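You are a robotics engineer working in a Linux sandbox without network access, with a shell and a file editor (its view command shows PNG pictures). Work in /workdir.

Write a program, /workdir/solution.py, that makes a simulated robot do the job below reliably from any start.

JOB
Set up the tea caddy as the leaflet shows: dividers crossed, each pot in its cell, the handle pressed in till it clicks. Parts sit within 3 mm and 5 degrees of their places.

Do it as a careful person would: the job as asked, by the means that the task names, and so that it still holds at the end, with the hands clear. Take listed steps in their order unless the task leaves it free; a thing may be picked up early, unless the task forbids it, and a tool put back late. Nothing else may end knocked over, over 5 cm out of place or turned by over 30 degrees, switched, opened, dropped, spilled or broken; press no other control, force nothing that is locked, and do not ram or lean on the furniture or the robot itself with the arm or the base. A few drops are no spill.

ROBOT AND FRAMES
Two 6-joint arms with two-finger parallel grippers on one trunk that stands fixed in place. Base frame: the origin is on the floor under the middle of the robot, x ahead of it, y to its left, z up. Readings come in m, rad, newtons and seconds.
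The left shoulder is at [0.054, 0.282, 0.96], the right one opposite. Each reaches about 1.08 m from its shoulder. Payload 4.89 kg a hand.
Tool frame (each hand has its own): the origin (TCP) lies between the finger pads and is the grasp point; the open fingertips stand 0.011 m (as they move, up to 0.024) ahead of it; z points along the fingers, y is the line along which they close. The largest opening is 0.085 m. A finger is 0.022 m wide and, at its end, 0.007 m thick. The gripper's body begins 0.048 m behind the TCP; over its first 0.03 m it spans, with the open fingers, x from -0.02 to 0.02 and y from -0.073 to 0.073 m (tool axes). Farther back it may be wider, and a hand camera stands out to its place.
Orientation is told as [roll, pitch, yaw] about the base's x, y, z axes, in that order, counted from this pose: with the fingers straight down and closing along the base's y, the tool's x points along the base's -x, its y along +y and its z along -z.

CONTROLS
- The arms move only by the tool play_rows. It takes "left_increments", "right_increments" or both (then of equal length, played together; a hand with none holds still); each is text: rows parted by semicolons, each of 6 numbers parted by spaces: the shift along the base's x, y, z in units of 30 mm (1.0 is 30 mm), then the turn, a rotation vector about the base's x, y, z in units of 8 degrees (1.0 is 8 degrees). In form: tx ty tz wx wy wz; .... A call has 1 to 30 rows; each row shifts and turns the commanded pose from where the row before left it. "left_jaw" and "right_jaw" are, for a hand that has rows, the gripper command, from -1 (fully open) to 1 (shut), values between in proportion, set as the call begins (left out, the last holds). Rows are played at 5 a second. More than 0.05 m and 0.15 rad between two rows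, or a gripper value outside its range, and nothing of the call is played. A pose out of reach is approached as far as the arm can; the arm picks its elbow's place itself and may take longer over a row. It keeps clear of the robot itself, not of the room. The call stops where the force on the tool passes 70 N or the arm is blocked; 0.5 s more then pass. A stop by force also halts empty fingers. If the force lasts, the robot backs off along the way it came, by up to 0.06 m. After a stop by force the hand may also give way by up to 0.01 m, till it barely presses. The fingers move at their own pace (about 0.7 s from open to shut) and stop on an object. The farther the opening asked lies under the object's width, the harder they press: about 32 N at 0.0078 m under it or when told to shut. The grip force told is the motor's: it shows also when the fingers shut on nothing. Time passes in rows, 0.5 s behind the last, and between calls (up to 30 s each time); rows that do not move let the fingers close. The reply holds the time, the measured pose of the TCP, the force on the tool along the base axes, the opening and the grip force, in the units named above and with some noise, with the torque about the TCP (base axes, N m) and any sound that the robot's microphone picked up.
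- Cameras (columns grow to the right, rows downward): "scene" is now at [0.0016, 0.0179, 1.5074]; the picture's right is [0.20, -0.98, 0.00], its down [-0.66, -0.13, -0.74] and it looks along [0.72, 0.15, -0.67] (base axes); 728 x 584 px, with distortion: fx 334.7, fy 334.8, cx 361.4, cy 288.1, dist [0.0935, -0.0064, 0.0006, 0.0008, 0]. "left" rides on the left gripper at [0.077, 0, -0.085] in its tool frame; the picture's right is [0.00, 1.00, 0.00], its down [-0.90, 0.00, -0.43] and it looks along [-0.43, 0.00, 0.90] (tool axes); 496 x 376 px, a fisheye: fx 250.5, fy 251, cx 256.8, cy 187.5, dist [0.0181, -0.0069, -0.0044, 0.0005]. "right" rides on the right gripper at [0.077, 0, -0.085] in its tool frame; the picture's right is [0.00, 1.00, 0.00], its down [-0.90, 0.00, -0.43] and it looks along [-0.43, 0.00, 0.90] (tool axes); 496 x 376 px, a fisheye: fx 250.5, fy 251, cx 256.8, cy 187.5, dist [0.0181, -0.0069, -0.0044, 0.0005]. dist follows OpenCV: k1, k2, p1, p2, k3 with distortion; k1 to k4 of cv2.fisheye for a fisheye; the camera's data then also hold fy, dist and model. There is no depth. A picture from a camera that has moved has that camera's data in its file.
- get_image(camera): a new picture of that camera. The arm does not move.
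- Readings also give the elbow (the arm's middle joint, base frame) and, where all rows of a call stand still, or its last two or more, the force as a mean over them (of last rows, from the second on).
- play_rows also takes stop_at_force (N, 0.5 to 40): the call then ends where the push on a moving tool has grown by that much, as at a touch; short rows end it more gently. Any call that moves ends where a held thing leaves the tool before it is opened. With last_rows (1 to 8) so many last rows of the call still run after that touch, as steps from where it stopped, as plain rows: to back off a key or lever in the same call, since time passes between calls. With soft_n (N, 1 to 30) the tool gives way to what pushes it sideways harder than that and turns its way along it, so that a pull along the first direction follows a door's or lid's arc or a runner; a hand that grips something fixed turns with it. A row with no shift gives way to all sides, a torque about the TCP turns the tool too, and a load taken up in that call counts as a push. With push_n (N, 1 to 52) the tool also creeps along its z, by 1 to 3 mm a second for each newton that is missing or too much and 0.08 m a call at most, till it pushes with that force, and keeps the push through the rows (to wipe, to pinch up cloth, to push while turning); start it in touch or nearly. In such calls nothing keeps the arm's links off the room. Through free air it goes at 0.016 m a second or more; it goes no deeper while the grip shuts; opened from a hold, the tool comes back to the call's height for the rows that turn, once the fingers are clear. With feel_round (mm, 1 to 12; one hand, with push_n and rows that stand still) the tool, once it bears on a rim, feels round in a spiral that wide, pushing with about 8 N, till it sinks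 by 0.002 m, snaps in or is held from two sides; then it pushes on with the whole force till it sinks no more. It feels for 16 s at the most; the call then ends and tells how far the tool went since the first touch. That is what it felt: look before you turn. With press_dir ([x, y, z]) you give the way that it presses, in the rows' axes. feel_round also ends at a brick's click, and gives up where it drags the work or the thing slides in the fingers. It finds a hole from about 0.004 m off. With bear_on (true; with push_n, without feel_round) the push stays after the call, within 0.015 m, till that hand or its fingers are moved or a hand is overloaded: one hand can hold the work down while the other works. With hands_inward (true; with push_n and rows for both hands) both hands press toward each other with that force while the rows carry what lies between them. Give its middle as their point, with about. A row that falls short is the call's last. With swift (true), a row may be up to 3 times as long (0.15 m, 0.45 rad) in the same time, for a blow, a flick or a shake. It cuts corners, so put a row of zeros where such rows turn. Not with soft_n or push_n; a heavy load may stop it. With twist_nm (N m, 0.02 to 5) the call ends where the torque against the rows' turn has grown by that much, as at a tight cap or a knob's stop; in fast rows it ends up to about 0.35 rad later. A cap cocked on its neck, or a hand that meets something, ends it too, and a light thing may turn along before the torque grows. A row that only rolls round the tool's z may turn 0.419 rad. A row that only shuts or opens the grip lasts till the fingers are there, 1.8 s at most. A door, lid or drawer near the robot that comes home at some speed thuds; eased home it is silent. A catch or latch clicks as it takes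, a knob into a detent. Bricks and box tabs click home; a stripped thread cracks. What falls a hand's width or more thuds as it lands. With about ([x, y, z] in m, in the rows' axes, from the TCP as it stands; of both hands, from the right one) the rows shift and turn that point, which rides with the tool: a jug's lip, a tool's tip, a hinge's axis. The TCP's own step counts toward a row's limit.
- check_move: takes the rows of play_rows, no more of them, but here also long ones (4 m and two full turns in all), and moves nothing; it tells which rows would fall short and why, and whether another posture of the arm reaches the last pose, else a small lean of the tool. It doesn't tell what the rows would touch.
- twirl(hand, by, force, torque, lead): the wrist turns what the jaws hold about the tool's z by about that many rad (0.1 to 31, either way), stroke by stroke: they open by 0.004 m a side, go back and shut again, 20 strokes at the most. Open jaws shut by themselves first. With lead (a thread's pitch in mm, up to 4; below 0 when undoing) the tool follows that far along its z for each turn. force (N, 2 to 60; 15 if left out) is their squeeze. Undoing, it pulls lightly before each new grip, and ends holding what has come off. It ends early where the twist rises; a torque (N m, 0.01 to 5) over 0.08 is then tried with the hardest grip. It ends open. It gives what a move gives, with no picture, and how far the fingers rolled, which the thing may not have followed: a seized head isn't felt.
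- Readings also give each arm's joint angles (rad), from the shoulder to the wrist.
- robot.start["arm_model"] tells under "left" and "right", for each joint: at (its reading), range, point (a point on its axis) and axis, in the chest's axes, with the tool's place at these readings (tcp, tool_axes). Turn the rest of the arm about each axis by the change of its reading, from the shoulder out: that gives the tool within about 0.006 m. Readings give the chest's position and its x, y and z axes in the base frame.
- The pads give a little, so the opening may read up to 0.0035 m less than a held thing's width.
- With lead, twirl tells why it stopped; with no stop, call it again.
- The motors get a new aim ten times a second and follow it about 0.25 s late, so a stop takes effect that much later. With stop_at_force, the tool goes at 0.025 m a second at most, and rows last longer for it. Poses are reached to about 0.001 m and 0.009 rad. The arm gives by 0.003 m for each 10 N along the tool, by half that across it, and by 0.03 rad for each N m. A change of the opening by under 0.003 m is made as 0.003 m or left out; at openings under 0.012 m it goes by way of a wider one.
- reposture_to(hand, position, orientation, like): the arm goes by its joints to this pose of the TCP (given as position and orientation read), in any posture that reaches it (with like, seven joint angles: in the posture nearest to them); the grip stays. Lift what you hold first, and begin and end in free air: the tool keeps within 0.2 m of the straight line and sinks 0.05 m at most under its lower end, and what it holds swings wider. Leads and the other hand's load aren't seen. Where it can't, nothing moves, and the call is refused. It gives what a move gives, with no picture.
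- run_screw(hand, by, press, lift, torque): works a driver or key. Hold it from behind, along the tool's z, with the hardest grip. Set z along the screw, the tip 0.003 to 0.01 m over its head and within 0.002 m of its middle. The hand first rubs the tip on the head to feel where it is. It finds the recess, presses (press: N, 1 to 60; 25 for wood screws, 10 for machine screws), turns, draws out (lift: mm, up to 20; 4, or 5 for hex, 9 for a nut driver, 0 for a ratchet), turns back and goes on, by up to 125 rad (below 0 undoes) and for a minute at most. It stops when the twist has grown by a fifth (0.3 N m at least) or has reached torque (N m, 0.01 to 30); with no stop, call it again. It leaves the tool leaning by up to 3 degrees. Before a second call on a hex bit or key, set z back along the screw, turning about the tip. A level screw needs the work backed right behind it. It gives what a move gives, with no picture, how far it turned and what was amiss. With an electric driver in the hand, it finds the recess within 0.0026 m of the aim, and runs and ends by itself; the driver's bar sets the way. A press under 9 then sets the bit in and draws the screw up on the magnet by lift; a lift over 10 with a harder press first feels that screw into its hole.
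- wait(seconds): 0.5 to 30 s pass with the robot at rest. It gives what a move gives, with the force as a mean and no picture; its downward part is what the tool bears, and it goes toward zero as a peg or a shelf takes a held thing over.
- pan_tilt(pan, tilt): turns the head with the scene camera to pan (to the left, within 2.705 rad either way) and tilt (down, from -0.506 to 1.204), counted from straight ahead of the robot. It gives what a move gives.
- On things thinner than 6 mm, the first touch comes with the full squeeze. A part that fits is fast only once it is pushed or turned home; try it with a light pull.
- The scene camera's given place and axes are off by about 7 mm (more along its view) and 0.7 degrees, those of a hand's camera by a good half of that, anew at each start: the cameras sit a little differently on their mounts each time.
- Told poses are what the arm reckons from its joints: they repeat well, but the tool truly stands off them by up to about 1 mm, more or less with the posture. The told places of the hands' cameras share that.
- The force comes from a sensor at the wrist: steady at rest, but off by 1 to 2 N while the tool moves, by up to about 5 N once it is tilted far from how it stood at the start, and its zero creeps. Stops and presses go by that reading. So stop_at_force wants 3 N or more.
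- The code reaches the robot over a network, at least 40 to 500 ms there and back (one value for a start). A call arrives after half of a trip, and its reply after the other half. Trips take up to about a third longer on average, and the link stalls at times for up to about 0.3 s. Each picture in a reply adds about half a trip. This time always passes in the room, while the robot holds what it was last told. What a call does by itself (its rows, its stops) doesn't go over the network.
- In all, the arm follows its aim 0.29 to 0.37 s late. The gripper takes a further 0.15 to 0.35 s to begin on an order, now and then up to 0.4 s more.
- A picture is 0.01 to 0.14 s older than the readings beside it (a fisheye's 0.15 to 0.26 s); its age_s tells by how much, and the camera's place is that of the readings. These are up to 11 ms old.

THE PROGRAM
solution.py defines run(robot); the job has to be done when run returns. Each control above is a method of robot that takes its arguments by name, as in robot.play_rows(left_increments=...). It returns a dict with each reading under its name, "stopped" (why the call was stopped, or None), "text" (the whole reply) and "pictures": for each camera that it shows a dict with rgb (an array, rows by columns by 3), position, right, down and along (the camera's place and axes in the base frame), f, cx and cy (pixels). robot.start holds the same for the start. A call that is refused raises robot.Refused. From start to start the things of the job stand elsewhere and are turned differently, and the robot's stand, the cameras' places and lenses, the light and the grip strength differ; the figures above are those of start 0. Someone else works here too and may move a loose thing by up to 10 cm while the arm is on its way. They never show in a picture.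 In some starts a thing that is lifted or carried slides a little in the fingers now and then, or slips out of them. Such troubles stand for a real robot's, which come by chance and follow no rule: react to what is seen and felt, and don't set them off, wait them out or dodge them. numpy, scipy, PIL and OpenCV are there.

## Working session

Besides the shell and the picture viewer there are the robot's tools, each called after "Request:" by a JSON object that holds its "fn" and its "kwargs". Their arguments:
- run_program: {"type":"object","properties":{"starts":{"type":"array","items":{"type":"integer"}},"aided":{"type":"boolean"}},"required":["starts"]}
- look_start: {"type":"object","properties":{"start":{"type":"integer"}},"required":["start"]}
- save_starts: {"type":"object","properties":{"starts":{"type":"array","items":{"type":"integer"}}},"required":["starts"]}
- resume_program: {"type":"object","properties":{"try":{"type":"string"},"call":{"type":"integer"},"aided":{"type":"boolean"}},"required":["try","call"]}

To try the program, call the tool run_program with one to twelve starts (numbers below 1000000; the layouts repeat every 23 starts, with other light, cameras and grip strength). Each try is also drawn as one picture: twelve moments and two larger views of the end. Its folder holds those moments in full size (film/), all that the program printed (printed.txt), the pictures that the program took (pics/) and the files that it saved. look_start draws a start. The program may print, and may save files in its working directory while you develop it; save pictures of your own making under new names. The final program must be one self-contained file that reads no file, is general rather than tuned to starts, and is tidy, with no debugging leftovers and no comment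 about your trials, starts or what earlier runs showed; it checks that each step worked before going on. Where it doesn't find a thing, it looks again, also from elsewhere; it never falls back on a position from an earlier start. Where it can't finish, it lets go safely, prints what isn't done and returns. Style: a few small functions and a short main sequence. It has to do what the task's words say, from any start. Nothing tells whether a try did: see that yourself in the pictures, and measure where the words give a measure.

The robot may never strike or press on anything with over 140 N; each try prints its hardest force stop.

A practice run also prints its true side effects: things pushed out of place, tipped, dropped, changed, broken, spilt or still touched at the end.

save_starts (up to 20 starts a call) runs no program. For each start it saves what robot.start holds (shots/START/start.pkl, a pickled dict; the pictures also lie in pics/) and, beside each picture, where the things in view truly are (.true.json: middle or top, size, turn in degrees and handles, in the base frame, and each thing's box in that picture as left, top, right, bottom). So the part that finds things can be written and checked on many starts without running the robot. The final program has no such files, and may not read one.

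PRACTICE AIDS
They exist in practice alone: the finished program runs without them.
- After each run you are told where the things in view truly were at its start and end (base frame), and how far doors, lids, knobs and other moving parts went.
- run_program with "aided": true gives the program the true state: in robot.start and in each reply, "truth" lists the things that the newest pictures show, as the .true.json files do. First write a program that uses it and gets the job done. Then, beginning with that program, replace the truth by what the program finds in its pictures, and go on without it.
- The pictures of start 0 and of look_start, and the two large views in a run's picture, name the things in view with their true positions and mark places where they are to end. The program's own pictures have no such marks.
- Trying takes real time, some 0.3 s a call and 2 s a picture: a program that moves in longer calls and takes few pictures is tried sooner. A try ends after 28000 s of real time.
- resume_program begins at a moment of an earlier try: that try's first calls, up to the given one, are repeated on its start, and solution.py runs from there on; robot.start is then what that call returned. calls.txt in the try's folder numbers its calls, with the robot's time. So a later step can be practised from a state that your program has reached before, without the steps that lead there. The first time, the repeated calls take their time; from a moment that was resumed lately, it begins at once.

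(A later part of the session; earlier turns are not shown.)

```bash
cd /workdir; sed -n 20,125p src/b_vision.py; cat src/c_arm.py src/d_scene.py
```

```text
        self.told[:3, :3], self.told[:3, 3] = Rotation.from_matrix(axes).as_matrix(), picture["position"]
        self.opening = arm.opening if arm else None
        self.free = self.unblocked()

    @property
    def camera(self):
        return self.told @ self.arm.correction if self.arm else self.told

    @property
    def eye(self):
        return self.camera[:3, 3]

    @property
    def tool(self):
        return self.told @ inv(self.arm.mount)

    def lens(self, points):
        """Pixels of points that are given in the camera's frame."""
        x, y, z = np.moveaxis(points, -1, 0)
        k = self.picture["dist"]
        if self.picture["model"] == "fisheye":
            radius = np.hypot(x, y) + 1e-9
            angle = np.minimum(np.arctan2(radius, z), 1.6)
            gain = angle * np.polyval([k[3], k[2], k[1], k[0], 1], angle ** 2) / radius
            u, v = x * gain, y * gain
        else:
            x, y = (np.clip(a / np.maximum(z, MM), -2, 2) for a in (x, y))
            r2 = x * x + y * y
            gain = np.polyval([k[4], k[1], k[0], 1], r2)
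            u = x * gain + 2 * k[2] * x * y + k[3] * (r2 + 2 * x * x)
            v = y * gain + 2 * k[3] * x * y + k[2] * (r2 + 2 * y * y)
        return np.stack([u * self.picture["f"] + self.picture["cx"],
                         v * self.picture["fy"] + self.picture["cy"]], -1)

    def pixels(self, points):
        return self.lens(apply(inv(self.camera), points))

    def covered(self, boxes, pose):
        """The pixels that boxes at a pose take up."""
        mask = np.zeros(self.rgb.shape[:2], np.uint8)
        for low, high in boxes:
            corners = np.array(list(itertools.product(*np.linspace(low, high, 3).T)))
            cv2.fillConvexPoly(mask, cv2.convexHull(self.pixels(apply(pose, corners)).astype(np.int32)), 1)
        return mask > 0

    def unblocked(self):
        """The pixels that show neither the picture's border nor the camera's own gripper."""
        free = np.zeros(self.rgb.shape[:2], np.uint8)
        free[2:-2, 2:-2] = 1
        if self.arm:
            rows, columns = np.indices(free.shape)
            free[np.hypot(columns - self.picture["cx"], rows - self.picture["cy"]) > 1.04 * self.picture["f"]] = 0
            free[self.covered([b for b in gripper(round(self.opening / MM)).boxes if b[1, 0] < 0.06], self.tool)] = 0
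        return cv2.erode(free, np.ones((5, 5), np.uint8)) > 0

    def sample(self, image, pixels, *layer):
        columns = np.clip(np.rint(pixels[..., 0]).astype(int), 0, image.shape[1] - 1)
        rows = np.clip(np.rint(pixels[..., 1]).astype(int), 0, image.shape[0] - 1)
        return image[(rows, columns) + layer]

    def shows(self, points, others=()):
        """Which of these points are in plain view."""
        seen = self.sample(self.free, self.pixels(points))
        for other in others:
            seen[seen] = ~other.hides(self.eye, points[seen])
        return seen

    def tones(self):
        """Each pixel's colour against that of the table, in the terms of COLOURS."""
        logs = np.log(cv2.GaussianBlur(self.rgb, (0, 0), 1.0) + 4)
        tones = np.dstack([logs[..., 0] - logs[..., 1], logs[..., 2] - logs[..., 1], np.log(np.exp(logs).mean(2))])
        some = tones[self.free & (self.rgb.max(2) < 250)][::5]
        table = np.array([0.09, -0.22])
        for radius in (0.16, 0.1):
            pale = some[norm(some[:, :2] - table, axis=1) < radius]
            level = np.percentile(pale[:, 2], 80) if len(pale) > 100 else some[:, 2].max()
            if len(pale) > 100:
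                table = np.median(pale[pale[:, 2] > level - 0.15, :2], axis=0)
        return tones - np.float32([*table, level])

    def likeness(self, colour):
        middle, spread = np.float32(COLOURS[colour])
        return np.exp(-0.5 * (((self.tones - middle) / spread) ** 2).sum(2) ** 1.5 / 4)

    def edges(self):
        """From 0 to 1: how clearly an edge crosses each of eight directions at each pixel."""
        smooth = cv2.GaussianBlur(self.rgb, (0, 0), 1.0)
        down, right = np.gradient(smooth, axis=(0, 1)) / (norm(smooth, axis=2, keepdims=True) + 40)
        contrasts = np.dstack([norm(np.cos(a) * right + np.sin(a) * down, axis=2)
                               for a in np.arange(8, dtype=np.float32) * np.float32(np.pi / 8)])
        aligned = contrasts / (contrasts.max(2, keepdims=True) + 1e-6)
        return np.minimum(contrasts / 0.04, 1) * aligned ** 6

    def normals(self, points, tangents):
        """Pixels of outline points, the outline's normals there, and the normals' direction numbers."""
        pixels = self.pixels(points)
        normals = unit(self.pixels(points + tangents * MM) - pixels)[..., ::-1] * [1, -1]
        return pixels, normals, np.rint(np.arctan2(normals[..., 1], normals[..., 0]) * 8 / np.pi).astype(int) % 8

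    def nearest_edges(self, pixels, normals, reach):
        """Offset (px) and weight of the best edge within reach along each normal."""
        steps = np.arange(-reach - 1.5, reach + 1.6, 0.5)
        profile = 0
        for aside in (-1.5, 0, 1.5):


# ---------------------------------------------------------------- the arms

class Arm:
    """An arm with its gripper and camera. `aim` is the pose that it was last told to take."""

    def __init__(self, robot, hand):
        self.robot, self.hand, self.side = robot, hand, 1 if hand == "left" else -1
        self.base = np.array([0.06, 0.42 * self.side, 0.96])
        self.read(robot.start)
        self.aim = self.pose
        self.mount = inv(self.pose) @ View(robot.start["pictures"][hand]).told
        self.correction, self.calibrated, self.held_width = np.eye(4), False, np.inf
        self.swing_limit = self.posture(self.pose)[0] if hand == "left" else np.inf
        swing = self.posture(self.pose)[0] - (hand == "right") * 25 * DEG
        self.rest = frame(*self.base[:2], self.pose[2, 3], yaw=swing) @ frame(0.35, -0.1333 * self.side) @ DOWN

    def read(self, reply):
        self.reply = reply
        self.pose = frame(*reply[self.hand + "_position"], *reply[self.hand + "_orientation"]) @ DOWN
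        self.opening = reply[self.hand + "_width"]

    def posture(self, pose):
        """The swing of the arm's plane, the arm's stretch, the tool's lean and the tool's yaw."""
        along = pose[:3, 2]
        wrist = pose[:3, 3] - 0.2422 * along - self.base
        swing = np.arctan2(wrist[1], wrist[0]) + self.side * np.arcsin(min(1, 0.1333 / norm(wrist[:2])))
        normal = np.array([-np.sin(swing), np.cos(swing), 0])
        stretch = norm(wrist - 0.0997 * unit(np.cross(along, normal)) + 0.1333 * self.side * normal)
        lean = unit(np.cross([0, 0, -1], along)) * np.arccos(np.clip(-along[2], -1, 1))
        yaw = heading(Rotation.from_rotvec(-lean).as_matrix() @ (pose @ DOWN)[:3, :3])
        return swing, stretch, lean, swing + wrap(yaw - swing)

    def strain(self, pose):
        """How awkward a pose is; infinite if it is out of reach or swings the arm toward the wall."""
        if tilt(pose) < 128 * DEG:
            return np.inf
        swing, stretch, lean, yaw = self.posture(pose)
        if stretch > 0.805 or abs(yaw - swing) > 140 * DEG or swing > self.swing_limit:
            return np.inf
        return norm(lean) + 0.15 * (yaw - swing) ** 2 + 12 * max(0, stretch - 0.77)

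    def line(self, start, end, step=0.04):
        """The poses of the rows from one pose to another. The wrist never winds past its back."""
        first, last = (np.r_[pose[:3, 3], np.hstack(self.posture(pose)[2:])] for pose in (start, end))
        count = max(norm((last - first)[:3]) / step, (norm((last - first)[3:6]) + abs(last - first)[6]) / 0.13)
        return [shifted(frame(yaw=state[6]) @ DOWN, state[:3], state[3:6])
                for state in np.linspace(first, last, int(count) + 2)[1:]]

    def go(self, *goals, opening=None, step=0.04, still=2, **options):
        """Moves through these poses, then stands still for some rows. False if it was stopped."""
        poses = [self.aim]
        for goal in goals:
            poses += self.line(poses[-1], goal, step)
        poses += [poses[-1]] * still
        if opening is not None:
            options[self.hand + "_jaw"] = float(np.clip(1 - 2 * opening / 0.085, -1, 1))
        while len(poses) > 1:
            batch, poses = poses[:31], poses[30:]
            rows = (np.r_[(b - a)[:3, 3] / 0.03, turn_between(a, b) / (8 * DEG)] for a, b in itertools.pairwise(batch))
            text = ";".join(" ".join(f"{value:.5f}" for value in row) for row in rows)
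            self.read(self.robot.play_rows(**{self.hand + "_increments": text}, **options))
            note('go', self, batch[-1], options)  # dbg
            if self.reply["stopped"] or "out of reach" in self.reply["text"]:
                self.aim = self.pose
                return False
            self.aim = batch[-1]
        share = 1.0 if "push_n" in options else 0.65 if still > 1 else 0.0
        self.aim = shifted(self.aim, share * (self.pose - self.aim)[:3, 3], share * turn_between(self.aim, self.pose))
        return True

    def settle(self, goal, tries):
        """Takes a pose closely. The arm skips tiny moves, so it comes by way of a larger one."""
        for _ in range(tries):
            if not self.go(raised(goal, 6 * MM) @ frame(yaw=0.03), goal, step=0.025):
                raise Mishap(f"the {self.hand} hand was stopped")
            if norm((self.pose - goal)[:2, 3]) < 0.45 * MM and norm(turn_between(goal, self.pose) * [1, 1, 2]) < 0.006:
                return

    def probe(self, *shifts, force=4, step=2 * MM):
        """Shifts the hand slowly, by one shift after another, until it touches something."""
        goals = [frame(*shift) @ self.aim for shift in np.cumsum(shifts, axis=0)]
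        self.go(*goals, step=step, still=1, stop_at_force=force)

    def sink(self, height, **manner):
        self.probe((height - self.pose[2, 3]) * UP, **manner)

    @property
    def holds_on(self):
        return abs(self.opening - self.held_width) < 3 * MM

    def look(self):
        return View(self.robot.get_image(camera=self.hand)["pictures"][self.hand], self)

    def vantage(self, point, distance, twist=0.0, aside=0.0, lean=0.0):
        """A pose in reach that points the hand at `point`, leaning no more than it must."""
        outward = np.arctan2(*(point - self.base)[1::-1])
        for lean, inward in itertools.product(np.arange(lean, 50 * DEG, 5 * DEG), (0, 0.04, 0.08, 0.12)):
            pose = frame(*point, pitch=-lean, yaw=outward) @ frame(yaw=twist) @ DOWN @ frame(aside, 0, -distance)
            pose[1, 3] -= inward * self.side
            if self.strain(raised(pose, 0.02)) < np.inf:
                return pose
        return None


# ---------------------------------------------------------------- knowing where things are

CERTAIN, SURE, LIKELY, FAINT = 0.58, 0.5, 0.36, 0.22
LYING = (0.01, 0.01, 0.2 * MM, 0.003, 0.003, 0.1)
ON_THE_TABLE = (0.02, 0.02, 1e-5, 1e-5, 1e-5, 0.1)


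class Scene:
    """The arms, the things on the table as last seen, the latest view, and the grips that missed."""

    def __init__(self, robot):
        self.robot, self.spread, self.view, self.misses = robot, None, None, []
        self.left, self.right = self.arms = Arm(robot, "left"), Arm(robot, "right")
        self.caddy, self.rack = Thing("caddy", CADDY, "oak"), Thing("rack", RACK, "beech")
        self.parts = leaflet()
        for part in self.parts:
            if part.slot is not None:
                part.carrier, part.seat, part.local = self.rack, part.slot, part.slot
        self.things = [self.caddy, self.rack] + self.parts

    def others(self, thing):
        return [other for other in self.things if other is not thing]

    def riders(self, carrier):
        return [part for part in self.parts if part.carrier is carrier]

    def partner(self, arm):
        return self.right if arm is self.left else self.left

    def beyond(self, points):
        """How far points lie outside the part of the table over which the things were spread."""
        return np.maximum(points[..., :2] @ self.spread.equations[:, :2].T + self.spread.equations[:, 2], 0).max(-1)

    def sought(self, thing):
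        """What to look for, and what may hide it. Wooden parts count as one with their carrier."""
        riders = [part for part in self.riders(thing) if part.shape is not POT]
        boxes = [np.sort(apply(part.seat, b), axis=0).round(6) for part in riders for b in part.shape.boxes]
        if not riders:
            return thing, self.others(thing)
        if thing is self.rack:
            laden = Thing(thing.name, Blocks([*boxes, RACK.boxes[0]], boxes, RACK.turns, 3 * MM), riders[0].colour)
        else:
            laden = Thing(thing.name, Blocks([*CADDY.boxes, *boxes], RIM), thing.colour)
        laden.pose = thing.pose
        return laden, [other for other in self.others(thing) if other not in riders]

    def match(self, views, thing, centre, radius, span=np.pi, least=SURE):
        """Takes over a standing thing's pose from the view that shows it best. False if none does."""
        sought, others = self.sought(thing)
        centre, stances = np.array([*centre[:2], TABLE_HEIGHT]), upright(thing, span)
        score, pose = max((search(view, sought, centre, radius, stances, others) for view in views), key=cost_of)
        note('match', views, thing, score, pose, radius)  # dbg
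        if score > least:
            thing.pose = on_table(pose)
        return score > least

    def follow(self, thing):
        """Finds a loose thing in the latest view, at or near its known pose."""
        if thing in self.parts and not thing.stands:
            known, seen = thing.pose, self.refine(thing, LYING) > FAINT
            thing.pose = thing.pose if seen else known
            return seen
        return any(self.match([self.view], thing, thing.middle, *manner)
                   for manner in ((0.02, 6 * DEG), (0.13, 40 * DEG), (0.02, 6 * DEG, LIKELY)))

    def look(self, arm, focus=None):
        """Takes a picture and keeps up with the loose things in it, the one in focus aside."""
        view = self.view = arm.look()
        note('view', view, self)  # dbg
        for thing in self.things:
            if thing.carrier or thing is focus or norm(thing.middle - view.eye) > 0.4 or not arm.calibrated:
                continue
            sought, others = self.sought(thing)
            if share_in_view(view, sought, others) > 0.6 and agreement(view, sought, others) < SURE:
                self.follow(thing)
        return view

    def around(self, arm, point, distance, turn=0.0):
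        """New views of a point from several sides."""
        for twist, lean, aside in ((-90, 0, 0.06), (0, 10, 0.06), (90, 0, 0.06), (30, 25, -0.03)):
            pose = arm.vantage(point, distance, turn + twist * DEG, aside, lean * DEG)
            if pose is not None:
                travel(self, arm, pose, opening=0.085)
                yield self.look(arm)

    def lookouts(self, centre):
        """New views of a place on the table, from one standpoint after another."""
        arm = next((arm for arm in self.arms if self.riders(arm)), self.left)
        for shift in ((0, 0), (0, -0.15), (0, 0.15), (-0.15, 0), (0.15, 0)):
            pose = arm.vantage(np.array([*(centre[:2] + shift), TABLE_HEIGHT]), 0.22, aside=0.03)
            if pose is not None:
                travel(self, arm, pose, opening=None if self.riders(arm) else 0.085)
                yield self.look(arm)
        travel(self, arm, arm.rest)
        yield View(self.robot.get_image(camera="scene")["pictures"]["scene"])

    def find(self, thing, centre, radius):
        """Looks for a standing thing from several places until it is found."""
        if not any(self.match([view], thing, centre, radius) for view in self.lookouts(centre)):
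            raise Stuck(f"the {thing.name} was not found")

    def find_lost(self, part, guesses):
        """Looks for a part that may lie in any way: where it was lost, then farther off."""
        others, last, guesses, best = self.others(part), part.middle[:2], guesses + [part.pose], (0.0, None)
        shifts = np.array([(0, 0), (0, -0.22), (-0.18, 0), (0.18, 0), (0, 0.22), (-0.18, -0.3), (0.18, -0.3), (0, -0.5)])
        places = distinct(np.clip(last + shifts, self.spread.min_bound, self.spread.max_bound), np.array, 0.08)
        for place in places + places[:1]:
            centre, part.carrier, part.local = np.array([*place, TABLE_HEIGHT]), None, frame(*last, -9)
            views = list(self.around(self.left, centre, 0.2))
            if len(views) > 1:
                score = best_fit(views, part, guesses + tumbled(views, part, centre, 0.2, others), others)
                note('tumbled', views, part, score, part.pose, centre)  # dbg
                best = max(best, (score, part.pose), key=cost_of)
            if best[0] > (SURE if part.shape is POT else CERTAIN):
                break
        if best[0] < LIKELY:
            raise Stuck(f"the {part.name} was not found")
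        part.pose = best[1]

    def confirm(self, arm, thing):
        """Looks at a loose thing from where the hand is. True if it is still about where it was."""
        known = thing.pose
        self.look(arm, thing)
        if self.follow(thing):
            return norm((thing.pose - known)[:3, 3]) < 0.012 and norm(turn_between(known, thing.pose)) < 5 * DEG
        if thing in self.parts:
            raise Mishap(f"the {thing.name} is not where it was")
        self.find(thing, thing.middle, 0.2)
        return False

    def refine(self, part, slack, axes=np.eye(4)):
        """Fits a part to the latest view. Returns the agreement."""
        part.pose = fit([self.view], part.shape, part.pose, slack, self.others(part), axes=axes)
        note('refine', self, part, slack)  # dbg
        return agreement(self.view, part, self.others(part))


def survey(scene):
    """Finds all things, calibrates the left camera and tells the caddy's front from its back."""
    pictures, left = scene.robot.start["pictures"], scene.left
    head = View(pictures["scene"])
    views = [head] + [View(pictures[arm.hand], arm) for arm in scene.arms]
    ahead = head.camera[:3, 2]
    middle = head.eye + ahead * (TABLE_HEIGHT - head.eye[2]) / ahead[2]
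    loose = [thing for thing in scene.things if not thing.carrier]
    for thing in [thing for thing in loose if not scene.match(views, thing, middle, 0.5)]:
        scene.find(thing, middle, 0.5)
    views = calibrate(scene, left)
    for thing in loose[1:]:
        scene.match(views, thing, thing.middle, 0.02, 6 * DEG)
    face_front(scene, views)
    left.swing_limit = left.posture(raised(scene.parts[-1].pose, 0.1) @ DOWN)[0] + 1.5 * DEG
    scene.spread = ConvexHull([thing.middle[:2] for thing in loose])


def align(scene, views, start, along):
    """Fits the caddy and the camera's mount together, from a guess at the mount's error along the view."""
    arm, (whole, others) = views[0].arm, scene.sought(scene.caddy)
    arm.correction, whole.pose = frame(z=along), start
    guesses = [search(view, whole, start[:3, 3], 0.02, upright(whole, 6 * DEG), others)[1] for view in views]
    whole.pose = fit(views, whole.shape, start, ON_THE_TABLE, others, (20, 3, 1.5, 1.5), guesses=guesses)
    scores = [agreement(view, whole, others) for view in views]
    note('calibrated', arm, whole, scores, along)  # dbg
    return np.mean(scores) * (min(scores) > LIKELY), arm.correction, whole.pose


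def calibrate(scene, arm):
    """Finds how the camera truly sits on its gripper, from views of the caddy. Returns the views."""
    for _ in range(3):
        start = scene.caddy.pose
        square = wrap(4 * (heading(start) - np.arctan2(*(start[:3, 3] - arm.base)[1::-1]))) / 4
        views = list(scene.around(arm, apply(start, 0.05 * UP), 0.08, square))
        if len(views) > 2:
            fits = [align(scene, views, start, along * MM) for along in (-20, -10, 0, 10, 20)]
            score, arm.correction, scene.caddy.pose = max(fits, key=cost_of)
            if score > SURE:
                arm.calibrated = True
                return views
        arm.correction, scene.caddy.pose = np.eye(4), start
        scene.find(scene.caddy, start[:3, 3], 0.3)
    raise Stuck("the caddy could not be measured")


def face_front(scene, views):
    """Turns the caddy's pose so that its lettered wall is the front."""
    caddy, votes = scene.caddy, 0.0
    for view, (turn, sign) in itertools.product(views, ((0.0, 1), (np.pi, -1))):
        marks = lettering(view, caddy.pose @ frame(yaw=turn), scene.others(caddy))
        note('lettering', turn, marks, heading(caddy.pose))  # dbg
        if marks is not None:
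            votes += sign * np.log(marks / 0.055)
    if votes < 0:
        caddy.pose = caddy.pose @ frame(yaw=np.pi)
```

```bash
cd /workdir; cat src/e_plan.py
```

```text
# ---------------------------------------------------------------- travelling

def skyline(things):
    """For each centimetre of the table, the height that clears everything near it."""
    heights = np.full((256, 256), TABLE_HEIGHT + 0.072)
    for thing in things:
        np.maximum.at(heights, tuple(np.rint(thing.points[:, :2].T / 0.01).astype(int) % 256), thing.points[:, 2])
    return ndimage.maximum_filter(heights, 7, mode="wrap") + 0.014


def headroom(heights, body, pose):
    """How far a pose must be raised for these points of the hand to pass over everything."""
    points = apply(pose, body)
    return max(0.0, (heights[tuple(np.rint(points[:, :2].T / 0.01).astype(int) % 256)] - points[:, 2]).max())


def pad_axes(tool):
    """A tool's axes, turned about the line on which the fingers close so that z rises most steeply."""
    closing, axes = tool[:3, 1], np.eye(4)
    up = unit(UP - closing[2] * closing)
    axes[:3, :3] = np.column_stack([np.cross(closing, up), closing, up])
    return axes


def backed_off(heights, body, pose):
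    """A pose drawn up along the pads until these points of the hand pass over everything."""
    way = pad_axes(pose)[:3, 2]
    for _ in range(3):
        pose = frame(*way / way[2] * headroom(heights, body, pose)) @ pose
    return pose


def hand_points(opening, shape=None, pose=None):
    points = gripper(round(opening / MM)).points[::3]
    return points if shape is None else np.vstack([points, apply(pose, shape.points[::5])])


def travel(scene, arm, goal, opening=None, alone=True):
    """Lifts the hand, takes it over everything in its way, and ends at a safe height over `goal`."""
    other, load = scene.partner(arm), scene.riders(arm)
    if alone and norm((other.aim - other.rest)[:3, 3]) > 0.02:
        travel(scene, other, other.rest, alone=False)
    heights = skyline([thing for thing in scene.things if thing.carrier not in scene.arms])
    body = hand_points(opening or arm.opening, *[item for part in load for item in (part.shape, part.local)])
    for _ in range(3):
        start, end = (backed_off(heights, body, pose) for pose in (arm.aim, goal))
        lift = (start - arm.aim)[:3, 3]
        rise = [frame(*by * unit(lift)) @ arm.aim for by in (0.004, 0.014, 0.034) if by < norm(lift)]
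        rise += [start, start] if lift[2] > 0.01 else []
        if lift[2] > 0.02 and opening:
            arm.go(start, step=0.025, still=0)
            rise = []
        poses = arm.line(start, end)
        lifts = ndimage.maximum_filter1d([headroom(heights, body, pose) for pose in poses], 3)
        over = [raised(pose, by) for pose, by in zip(poses[:-1], lifts)]
        arrived = arm.go(*rise, *over, end, opening=opening, step=0.048)
        if load and not arm.holds_on:
            raise Mishap(f"the {load[0].name} slipped out")
        if arrived:
            return
    raise Mishap(f"the {arm.hand} arm did not get through")


# ---------------------------------------------------------------- planning

MEETING_POINT = np.array([0.72, 0.02, TABLE_HEIGHT + 0.1])
HANDLE_ASIDE = frame(0, -61 * MM, 8 * MM)
RELEASE, NARROW = 10 * MM, 6 * MM

# `tool` is the tool's pose in the part's frame. The fingers tip a divider in its slot by `rock`
# where the hand needs the room. A target is a place on a carrier or, with none, on the table;
# its `depth` is how far the part goes in there.
Grip = collections.namedtuple("Grip", "cost tool width opening rock", defaults=[np.eye(4)])
Target = collections.namedtuple("Target", "carrier place depth", defaults=[0.0])


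def pose_of(target):
    return target.carrier.pose @ target.place if target.carrier else target.place


def hand_at(tool, opening, margin=0.0):
    hand = Thing("hand", gripper(round(opening / MM), margin), None)
    hand.pose = tool
    return hand


def clearance(scene, part, tool, opening):
    """The least gap between the gripper and anything but the part."""
    hand = hand_at(tool, opening)
    points = apply(tool, hand.shape.points)
    points = points[points[:, 2] < TABLE_HEIGHT + 0.135]
    gaps = [0.02, *(points[:, 2] - TABLE_HEIGHT)]
    for other in scene.others(part):
        if len(points) and min(gaps) > 0 and norm(other.middle - tool[:3, 3]) < 0.3:
            gaps.append(other.distance(points).min())
            if gaps[-1] < 0.02:
                gaps.append(hand.distance(other.points).min())
    return min(gaps)


def has_room(things, tool, opening, margin):
    """Whether the open hand can come down along its pads to this pose, with a margin at its sides."""
    hand, far = hand_at(tool, opening, margin), 100 * pad_axes(tool)[:3, 2]
    points = apply(tool, hand.shape.points)
    points = points[points[:, 2] < TABLE_HEIGHT + 0.135]
    return all(points[:, 2] > TABLE_HEIGHT + 0.5 * MM) and not any(
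        thing.hides(tool[:3, 3] + far, points).any() or hand.hides(tool[:3, 3] - far, apply(thing.pose, thing.shape.points)).any()
        for thing in things if norm(thing.middle - tool[:3, 3]) < 0.25)


def doubt(scene, tool):
    """How many grips or pushes much like this one have come to nothing."""
    return sum(norm((tool - miss)[:3, 3]) < 0.012 and abs(tool[:3, 1] @ miss[:3, 1]) > 0.8 for miss in scene.misses)


def holds(shape):
    """The grips by which a standing shape is set in its place, leaning more or less along the pads."""
    handling = HANDLING[shape]
    for lean, along in itertools.product(np.array([0, 10, 20, 30, 40, 45, -15, -30, -45]) * DEG, handling.places):
        tips = frame(along, 0, handling.tips + 0.011 * abs(np.sin(lean)), pitch=-lean)
        yield Grip(8 * abs(along), tips @ DOWN @ frame(z=-fingertip(handling.width)), handling.width, handling.opening)


@functools.cache
def pinches(shape):
    """Grips from all sides of a shape."""
    grips, closing = [], {"x": frame(yaw=np.pi / 2), "y": np.eye(4), "z": frame(roll=np.pi / 2)}
    sides, leans = np.arange(4) * 90 * DEG, np.arange(-3, 4) * 15 * DEG
    for rank, (axis, width, xs, zs, depths) in enumerate(PINCHES[shape]):
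        shut, width = gripper(round(width) + 2), width * MM
        turns = shape.turns[::2] if shape is POT and axis == "y" else (0.0, np.pi)
        for x, z, depth, side, lean in itertools.product({*xs, *np.negative(xs)}, zs, depths, sides, leans):
            tips = frame(x * MM, 0, z * MM) @ closing[axis] @ frame(pitch=side) @ frame(z=depth * MM - 0.011 * abs(np.sin(lean)))
            tool = tips @ frame(pitch=lean) @ frame(z=-fingertip(width))
            cost = 0.15 * rank + 0.4 * (depth < depths[0]) + 0.003 * abs(x)
            for turn in turns:
                turned = frame(yaw=turn) @ tool if len(turns) > 2 else tool @ frame(yaw=turn)
                if shut.distance(apply(inv(turned), shape.points[::4])).min() > 0:
                    grips.append(Grip(cost, turned, width, min(width + 0.014, 0.085)))
    return sorted(grips, key=cost_of)


def best_turn(scene, arm, part, pose, tool, opening, heights):
    """The cost and turn of the best of a symmetric part's like poses, for a hand that holds it so."""
    best = (np.inf, None)
    body = hand_points(opening, part.shape, inv(tool))
    turns = [(arm.strain(pose @ frame(yaw=turn) @ tool), frame(yaw=turn)) for turn in part.shape.turns]
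    for strain, turn in sorted(turns, key=cost_of):
        if strain >= best[0]:
            break
        hand = pose @ turn @ tool
        cost = max(strain, arm.strain(backed_off(heights, body, hand))) + doubt(scene, hand)
        if cost < best[0]:
            gap = clearance(scene, part, hand, opening)
            best = min(best, (cost + max(0, 0.8 - gap / 0.012) if gap > MM else np.inf, turn), key=cost_of)
    return best


def best_grip(scene, arm, part, target):
    """The least awkward grip by which an arm takes a part straight to a target, or None."""
    best, heights, end = Grip(np.inf, None, 0, 0), skyline(scene.others(part)), pose_of(target)
    rolls = [0.0]
    if part.shape in (SHORT, LONG) and tilt(part.pose) < 15 * DEG:
        rolls += [angle * DEG - np.arcsin(part.pose[2, 1]) for angle in (-6, 0, 6)]
    for grip, roll in itertools.product(holds(part.shape), rolls):
        rock, cost = frame(z=6 * MM, roll=roll) @ frame(z=-6 * MM), grip.cost + abs(roll)
        start = part.pose @ rock
        least = [min(arm.strain(pose @ frame(yaw=turn) @ grip.tool) for turn in part.shape.turns) for pose in (start, end)]
        if cost + sum(least) < best.cost:
            take, turn = best_turn(scene, arm, part, start, grip.tool, grip.opening, heights)
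            cost += take + best_turn(scene, arm, part, end, grip.tool, grip.width + RELEASE, heights)[0]
            if cost < best.cost and has_room(scene.things, start @ turn @ grip.tool, grip.opening, 0.7 * MM):
                best = grip._replace(cost=cost, tool=turn @ grip.tool, rock=rock)
    return best if best.cost < np.inf else None


def setters(scene, part):
    """The arms that may set a part in place. The left one, whose camera is calibrated, comes first."""
    return scene.arms if part.shape is POT else [scene.left]


def free_spots(scene, part):
    """Roomy spots on the table, in between the places where the things stood."""
    ground = np.array([*scene.caddy.middle[:2], TABLE_HEIGHT]) + grid(0.4, 0.02)
    ground = ground[scene.beyond(ground) == 0]
    room = np.min([other.distance(ground + 0.015 * UP) for other in scene.others(part)], axis=0)
    costs = norm(ground - MEETING_POINT, axis=1) / 5 - np.minimum(room, 0.08)
    return distinct([ground[i] for i in np.argsort(costs) if room[i] > 0.035], np.array, 0.05)[:6]


def stopovers(scene, part):
    """Targets where a part can wait: free spots for a pot, free slots of the rack for the others."""
    if part.shape is POT:
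        return [Target(None, frame(*spot)) for spot in free_spots(scene, part)]
    slots = [HANDLE_ASIDE, part.slot] if part.shape is HANDLE else [part.slot, scene.parts[1].slot]
    taken = [rider.local[1, 3] for rider in scene.riders(scene.rack)]
    return [Target(scene.rack, slot) for slot in slots if all(abs(slot[1, 3] - y) > 0.02 for y in taken)]


def meeting(scene, shape, grips):
    """The pose in which both hands can hold a shape by their grips (a dict by arm), or None."""
    left, right = (grips[arm].tool for arm in scene.arms)
    if not -0.2 < left[:3, 2] @ right[:3, 2] < 0.4 or norm((left - right)[:3, 3]) < 0.035:
        return None
    up, across = -unit(left[:3, 2] + right[:3, 2]), unit(right[:3, 2] - left[:3, 2])
    pose = np.eye(4)
    pose[:3, :3] = np.cross(across, up), across, up
    pose[:3, 3] = MEETING_POINT - apply(pose, (left + right)[:3, 3] / 2)
    heights = skyline([thing for thing in scene.things if thing.carrier not in scene.arms])
    pose = raised(pose, headroom(heights, np.vstack([shape.points[::5], apply(left, hand_points(0.04)),
                                                     apply(right, hand_points(0.04))]), pose))
    for arm, back in itertools.product(scene.arms, (0.1, 0.0, 0.03)):
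        mine, other = grips[arm], grips[scene.partner(arm)]
        hand = hand_at(mine.tool @ frame(z=-back), mine.opening + RELEASE)
        if arm.strain(pose @ hand.pose) == np.inf:
            return None
        if back < 0.1 and hand.distance(hand_at(other.tool, other.opening).points).min() < 8 * MM:
            return None
    return pose


def passes(scene, part, arm, grip, finals):
    """The steps that take a part from this grip to one of `finals` by way of the other hand, or None."""
    other = scene.partner(arm)
    for final in finals[other]:
        if meeting(scene, part.shape, {arm: grip, other: final}) is not None:
            return [(other, final)]
    for helping in pinches(part.shape):
        if helping.cost < 0.4 and meeting(scene, part.shape, {arm: grip, other: helping}) is not None:
            for final in finals[arm]:
                if meeting(scene, part.shape, {arm: final, other: helping}) is not None:
                    return [(other, helping), (arm, final)]
    return None


def open_pinches(scene, part, margin):
    """The arms and pinches that can get at a fallen part, the best first."""
    pose, heights = part.pose, skyline(scene.things)
    options = [(grip.cost + arm.strain(pose @ grip.tool) + (not arm.calibrated) + doubt(scene, pose @ grip.tool), arm, grip)
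               for arm in scene.arms for grip in pinches(part.shape)]
    for _, arm, grip in sorted((option for option in options if option[0] < np.inf), key=cost_of):
        over = backed_off(heights, hand_points(grip.opening), pose @ grip.tool)
        if arm.strain(raised(over, 0.02)) < np.inf and has_room(scene.things, pose @ grip.tool, grip.opening, margin):
            yield arm, grip


def plan_rescue(scene, part, targets):
    """Steps that pinch a fallen part and pass it from hand to hand until it is held rightly, or None."""
    finals, heights = {arm: [] for arm in scene.arms}, skyline(scene.others(part))
    for arm, grip in itertools.product(setters(scene, part), sorted(holds(part.shape), key=cost_of)[:5]):
        if any(best_turn(scene, arm, part, pose_of(target), grip.tool, grip.width + RELEASE, heights)[0] < np.inf
               for target in targets):
            finals[arm] += [grip._replace(tool=frame(yaw=turn) @ grip.tool) for turn in part.shape.turns]
    for arm, grip in open_pinches(scene, part, 2 * MM):
        steps = passes(scene, part, arm, grip, finals)
        if steps:
            return [(arm, grip), *steps]
    return None


def plan(scene, part, targets):
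    """The steps, each an arm and its grip, that take a part to one of the targets, or None."""
    for target, arm in itertools.product(targets[:1 if part.carrier else None], setters(scene, part)):
        grip = best_grip(scene, arm, part, target)
        if grip:
            return [(arm, grip)]
    return plan_rescue(scene, part, targets)


def slides(scene, part):
    """The level ways in which a part can slide freely, the best first: a pose with y along it, and a length."""
    options, inner, others = [], apply(part.pose, part.shape.inner) + MM * UP, scene.others(part)
    limit, least = max(0.05, scene.beyond(part.middle)), [min(0, other.distance(inner).min() - MM) for other in others]
    lengthwise = np.arctan2(*part.pose[1::-1, 2 if part.shape is POT else 0])
    for angle in np.arange(24) * 15 * DEG:
        way = frame(*part.middle, yaw=lengthwise + angle)
        for length in np.arange(1, 51) * 4 * MM:
            shift = length * way[:3, 1]
            beyond = scene.beyond(part.middle + shift)
            if beyond > limit or any(other.distance(inner + shift).min() < gap for other, gap in zip(others, least)):
                break
            if round(length / MM) % 20 == 0:
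                options.append((length + 2 * beyond + 0.25 * abs(np.cos(angle)) + doubt(scene, way), way, length))
    return [option[1:] for option in sorted(options, key=cost_of)]


def stands_behind(arm, part, way):
    """Poses in which the fingertips stand low behind a part, ready to push it along a way; the best first."""
    options, points = [], apply(inv(way) @ part.pose, part.shape.points)
    points = points[abs(points[:, 0]) < 0.012]
    rear = points[points[:, 1] < points[:, 1].min() + 5 * MM]
    for share, lean, yaw in itertools.product((0.3, 0.5, 0.7), np.arange(-2, 3) * 20 * DEG, np.arange(8) * 45 * DEG):
        height = rear[:, 2].min() + share * np.ptp(rear[:, 2]) + 0.013 * abs(np.sin(lean))
        tool = way @ frame(0, rear[:, 1].min() - 0.022, height, pitch=lean, yaw=yaw) @ DOWN @ frame(z=-fingertip(NARROW))
        options.append((share + abs(np.sin(2 * yaw)) + arm.strain(tool), tool))
    return [tool for cost, tool in sorted(options, key=cost_of) if cost < np.inf]


def plan_push(scene, part):
    """The start and the shift by which the left hand pushes a fallen part to where it can be pinched."""
    arm, start = scene.left, part.pose
    for way, length in slides(scene, part):
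        part.pose = frame(*length * way[:3, 1]) @ start
        free, part.pose, shift = any(open_pinches(scene, part, 5 * MM)), start, (length + 0.011) * way[:3, 1]
        for tool in stands_behind(arm, part, way) if free else []:
            poses = [frame(*share * shift) @ tool for share in np.linspace(1, 0, 10)]
            if has_room(scene.things, tool, NARROW, 2 * MM) and all(
                    arm.strain(raised(pose, 0.09)) < np.inf and has_room(scene.others(part), pose, NARROW, MM) for pose in poses):
                scene.misses.append(way)
                return tool, shift
    raise Stuck(f"no way was found to move the {part.name}")
```

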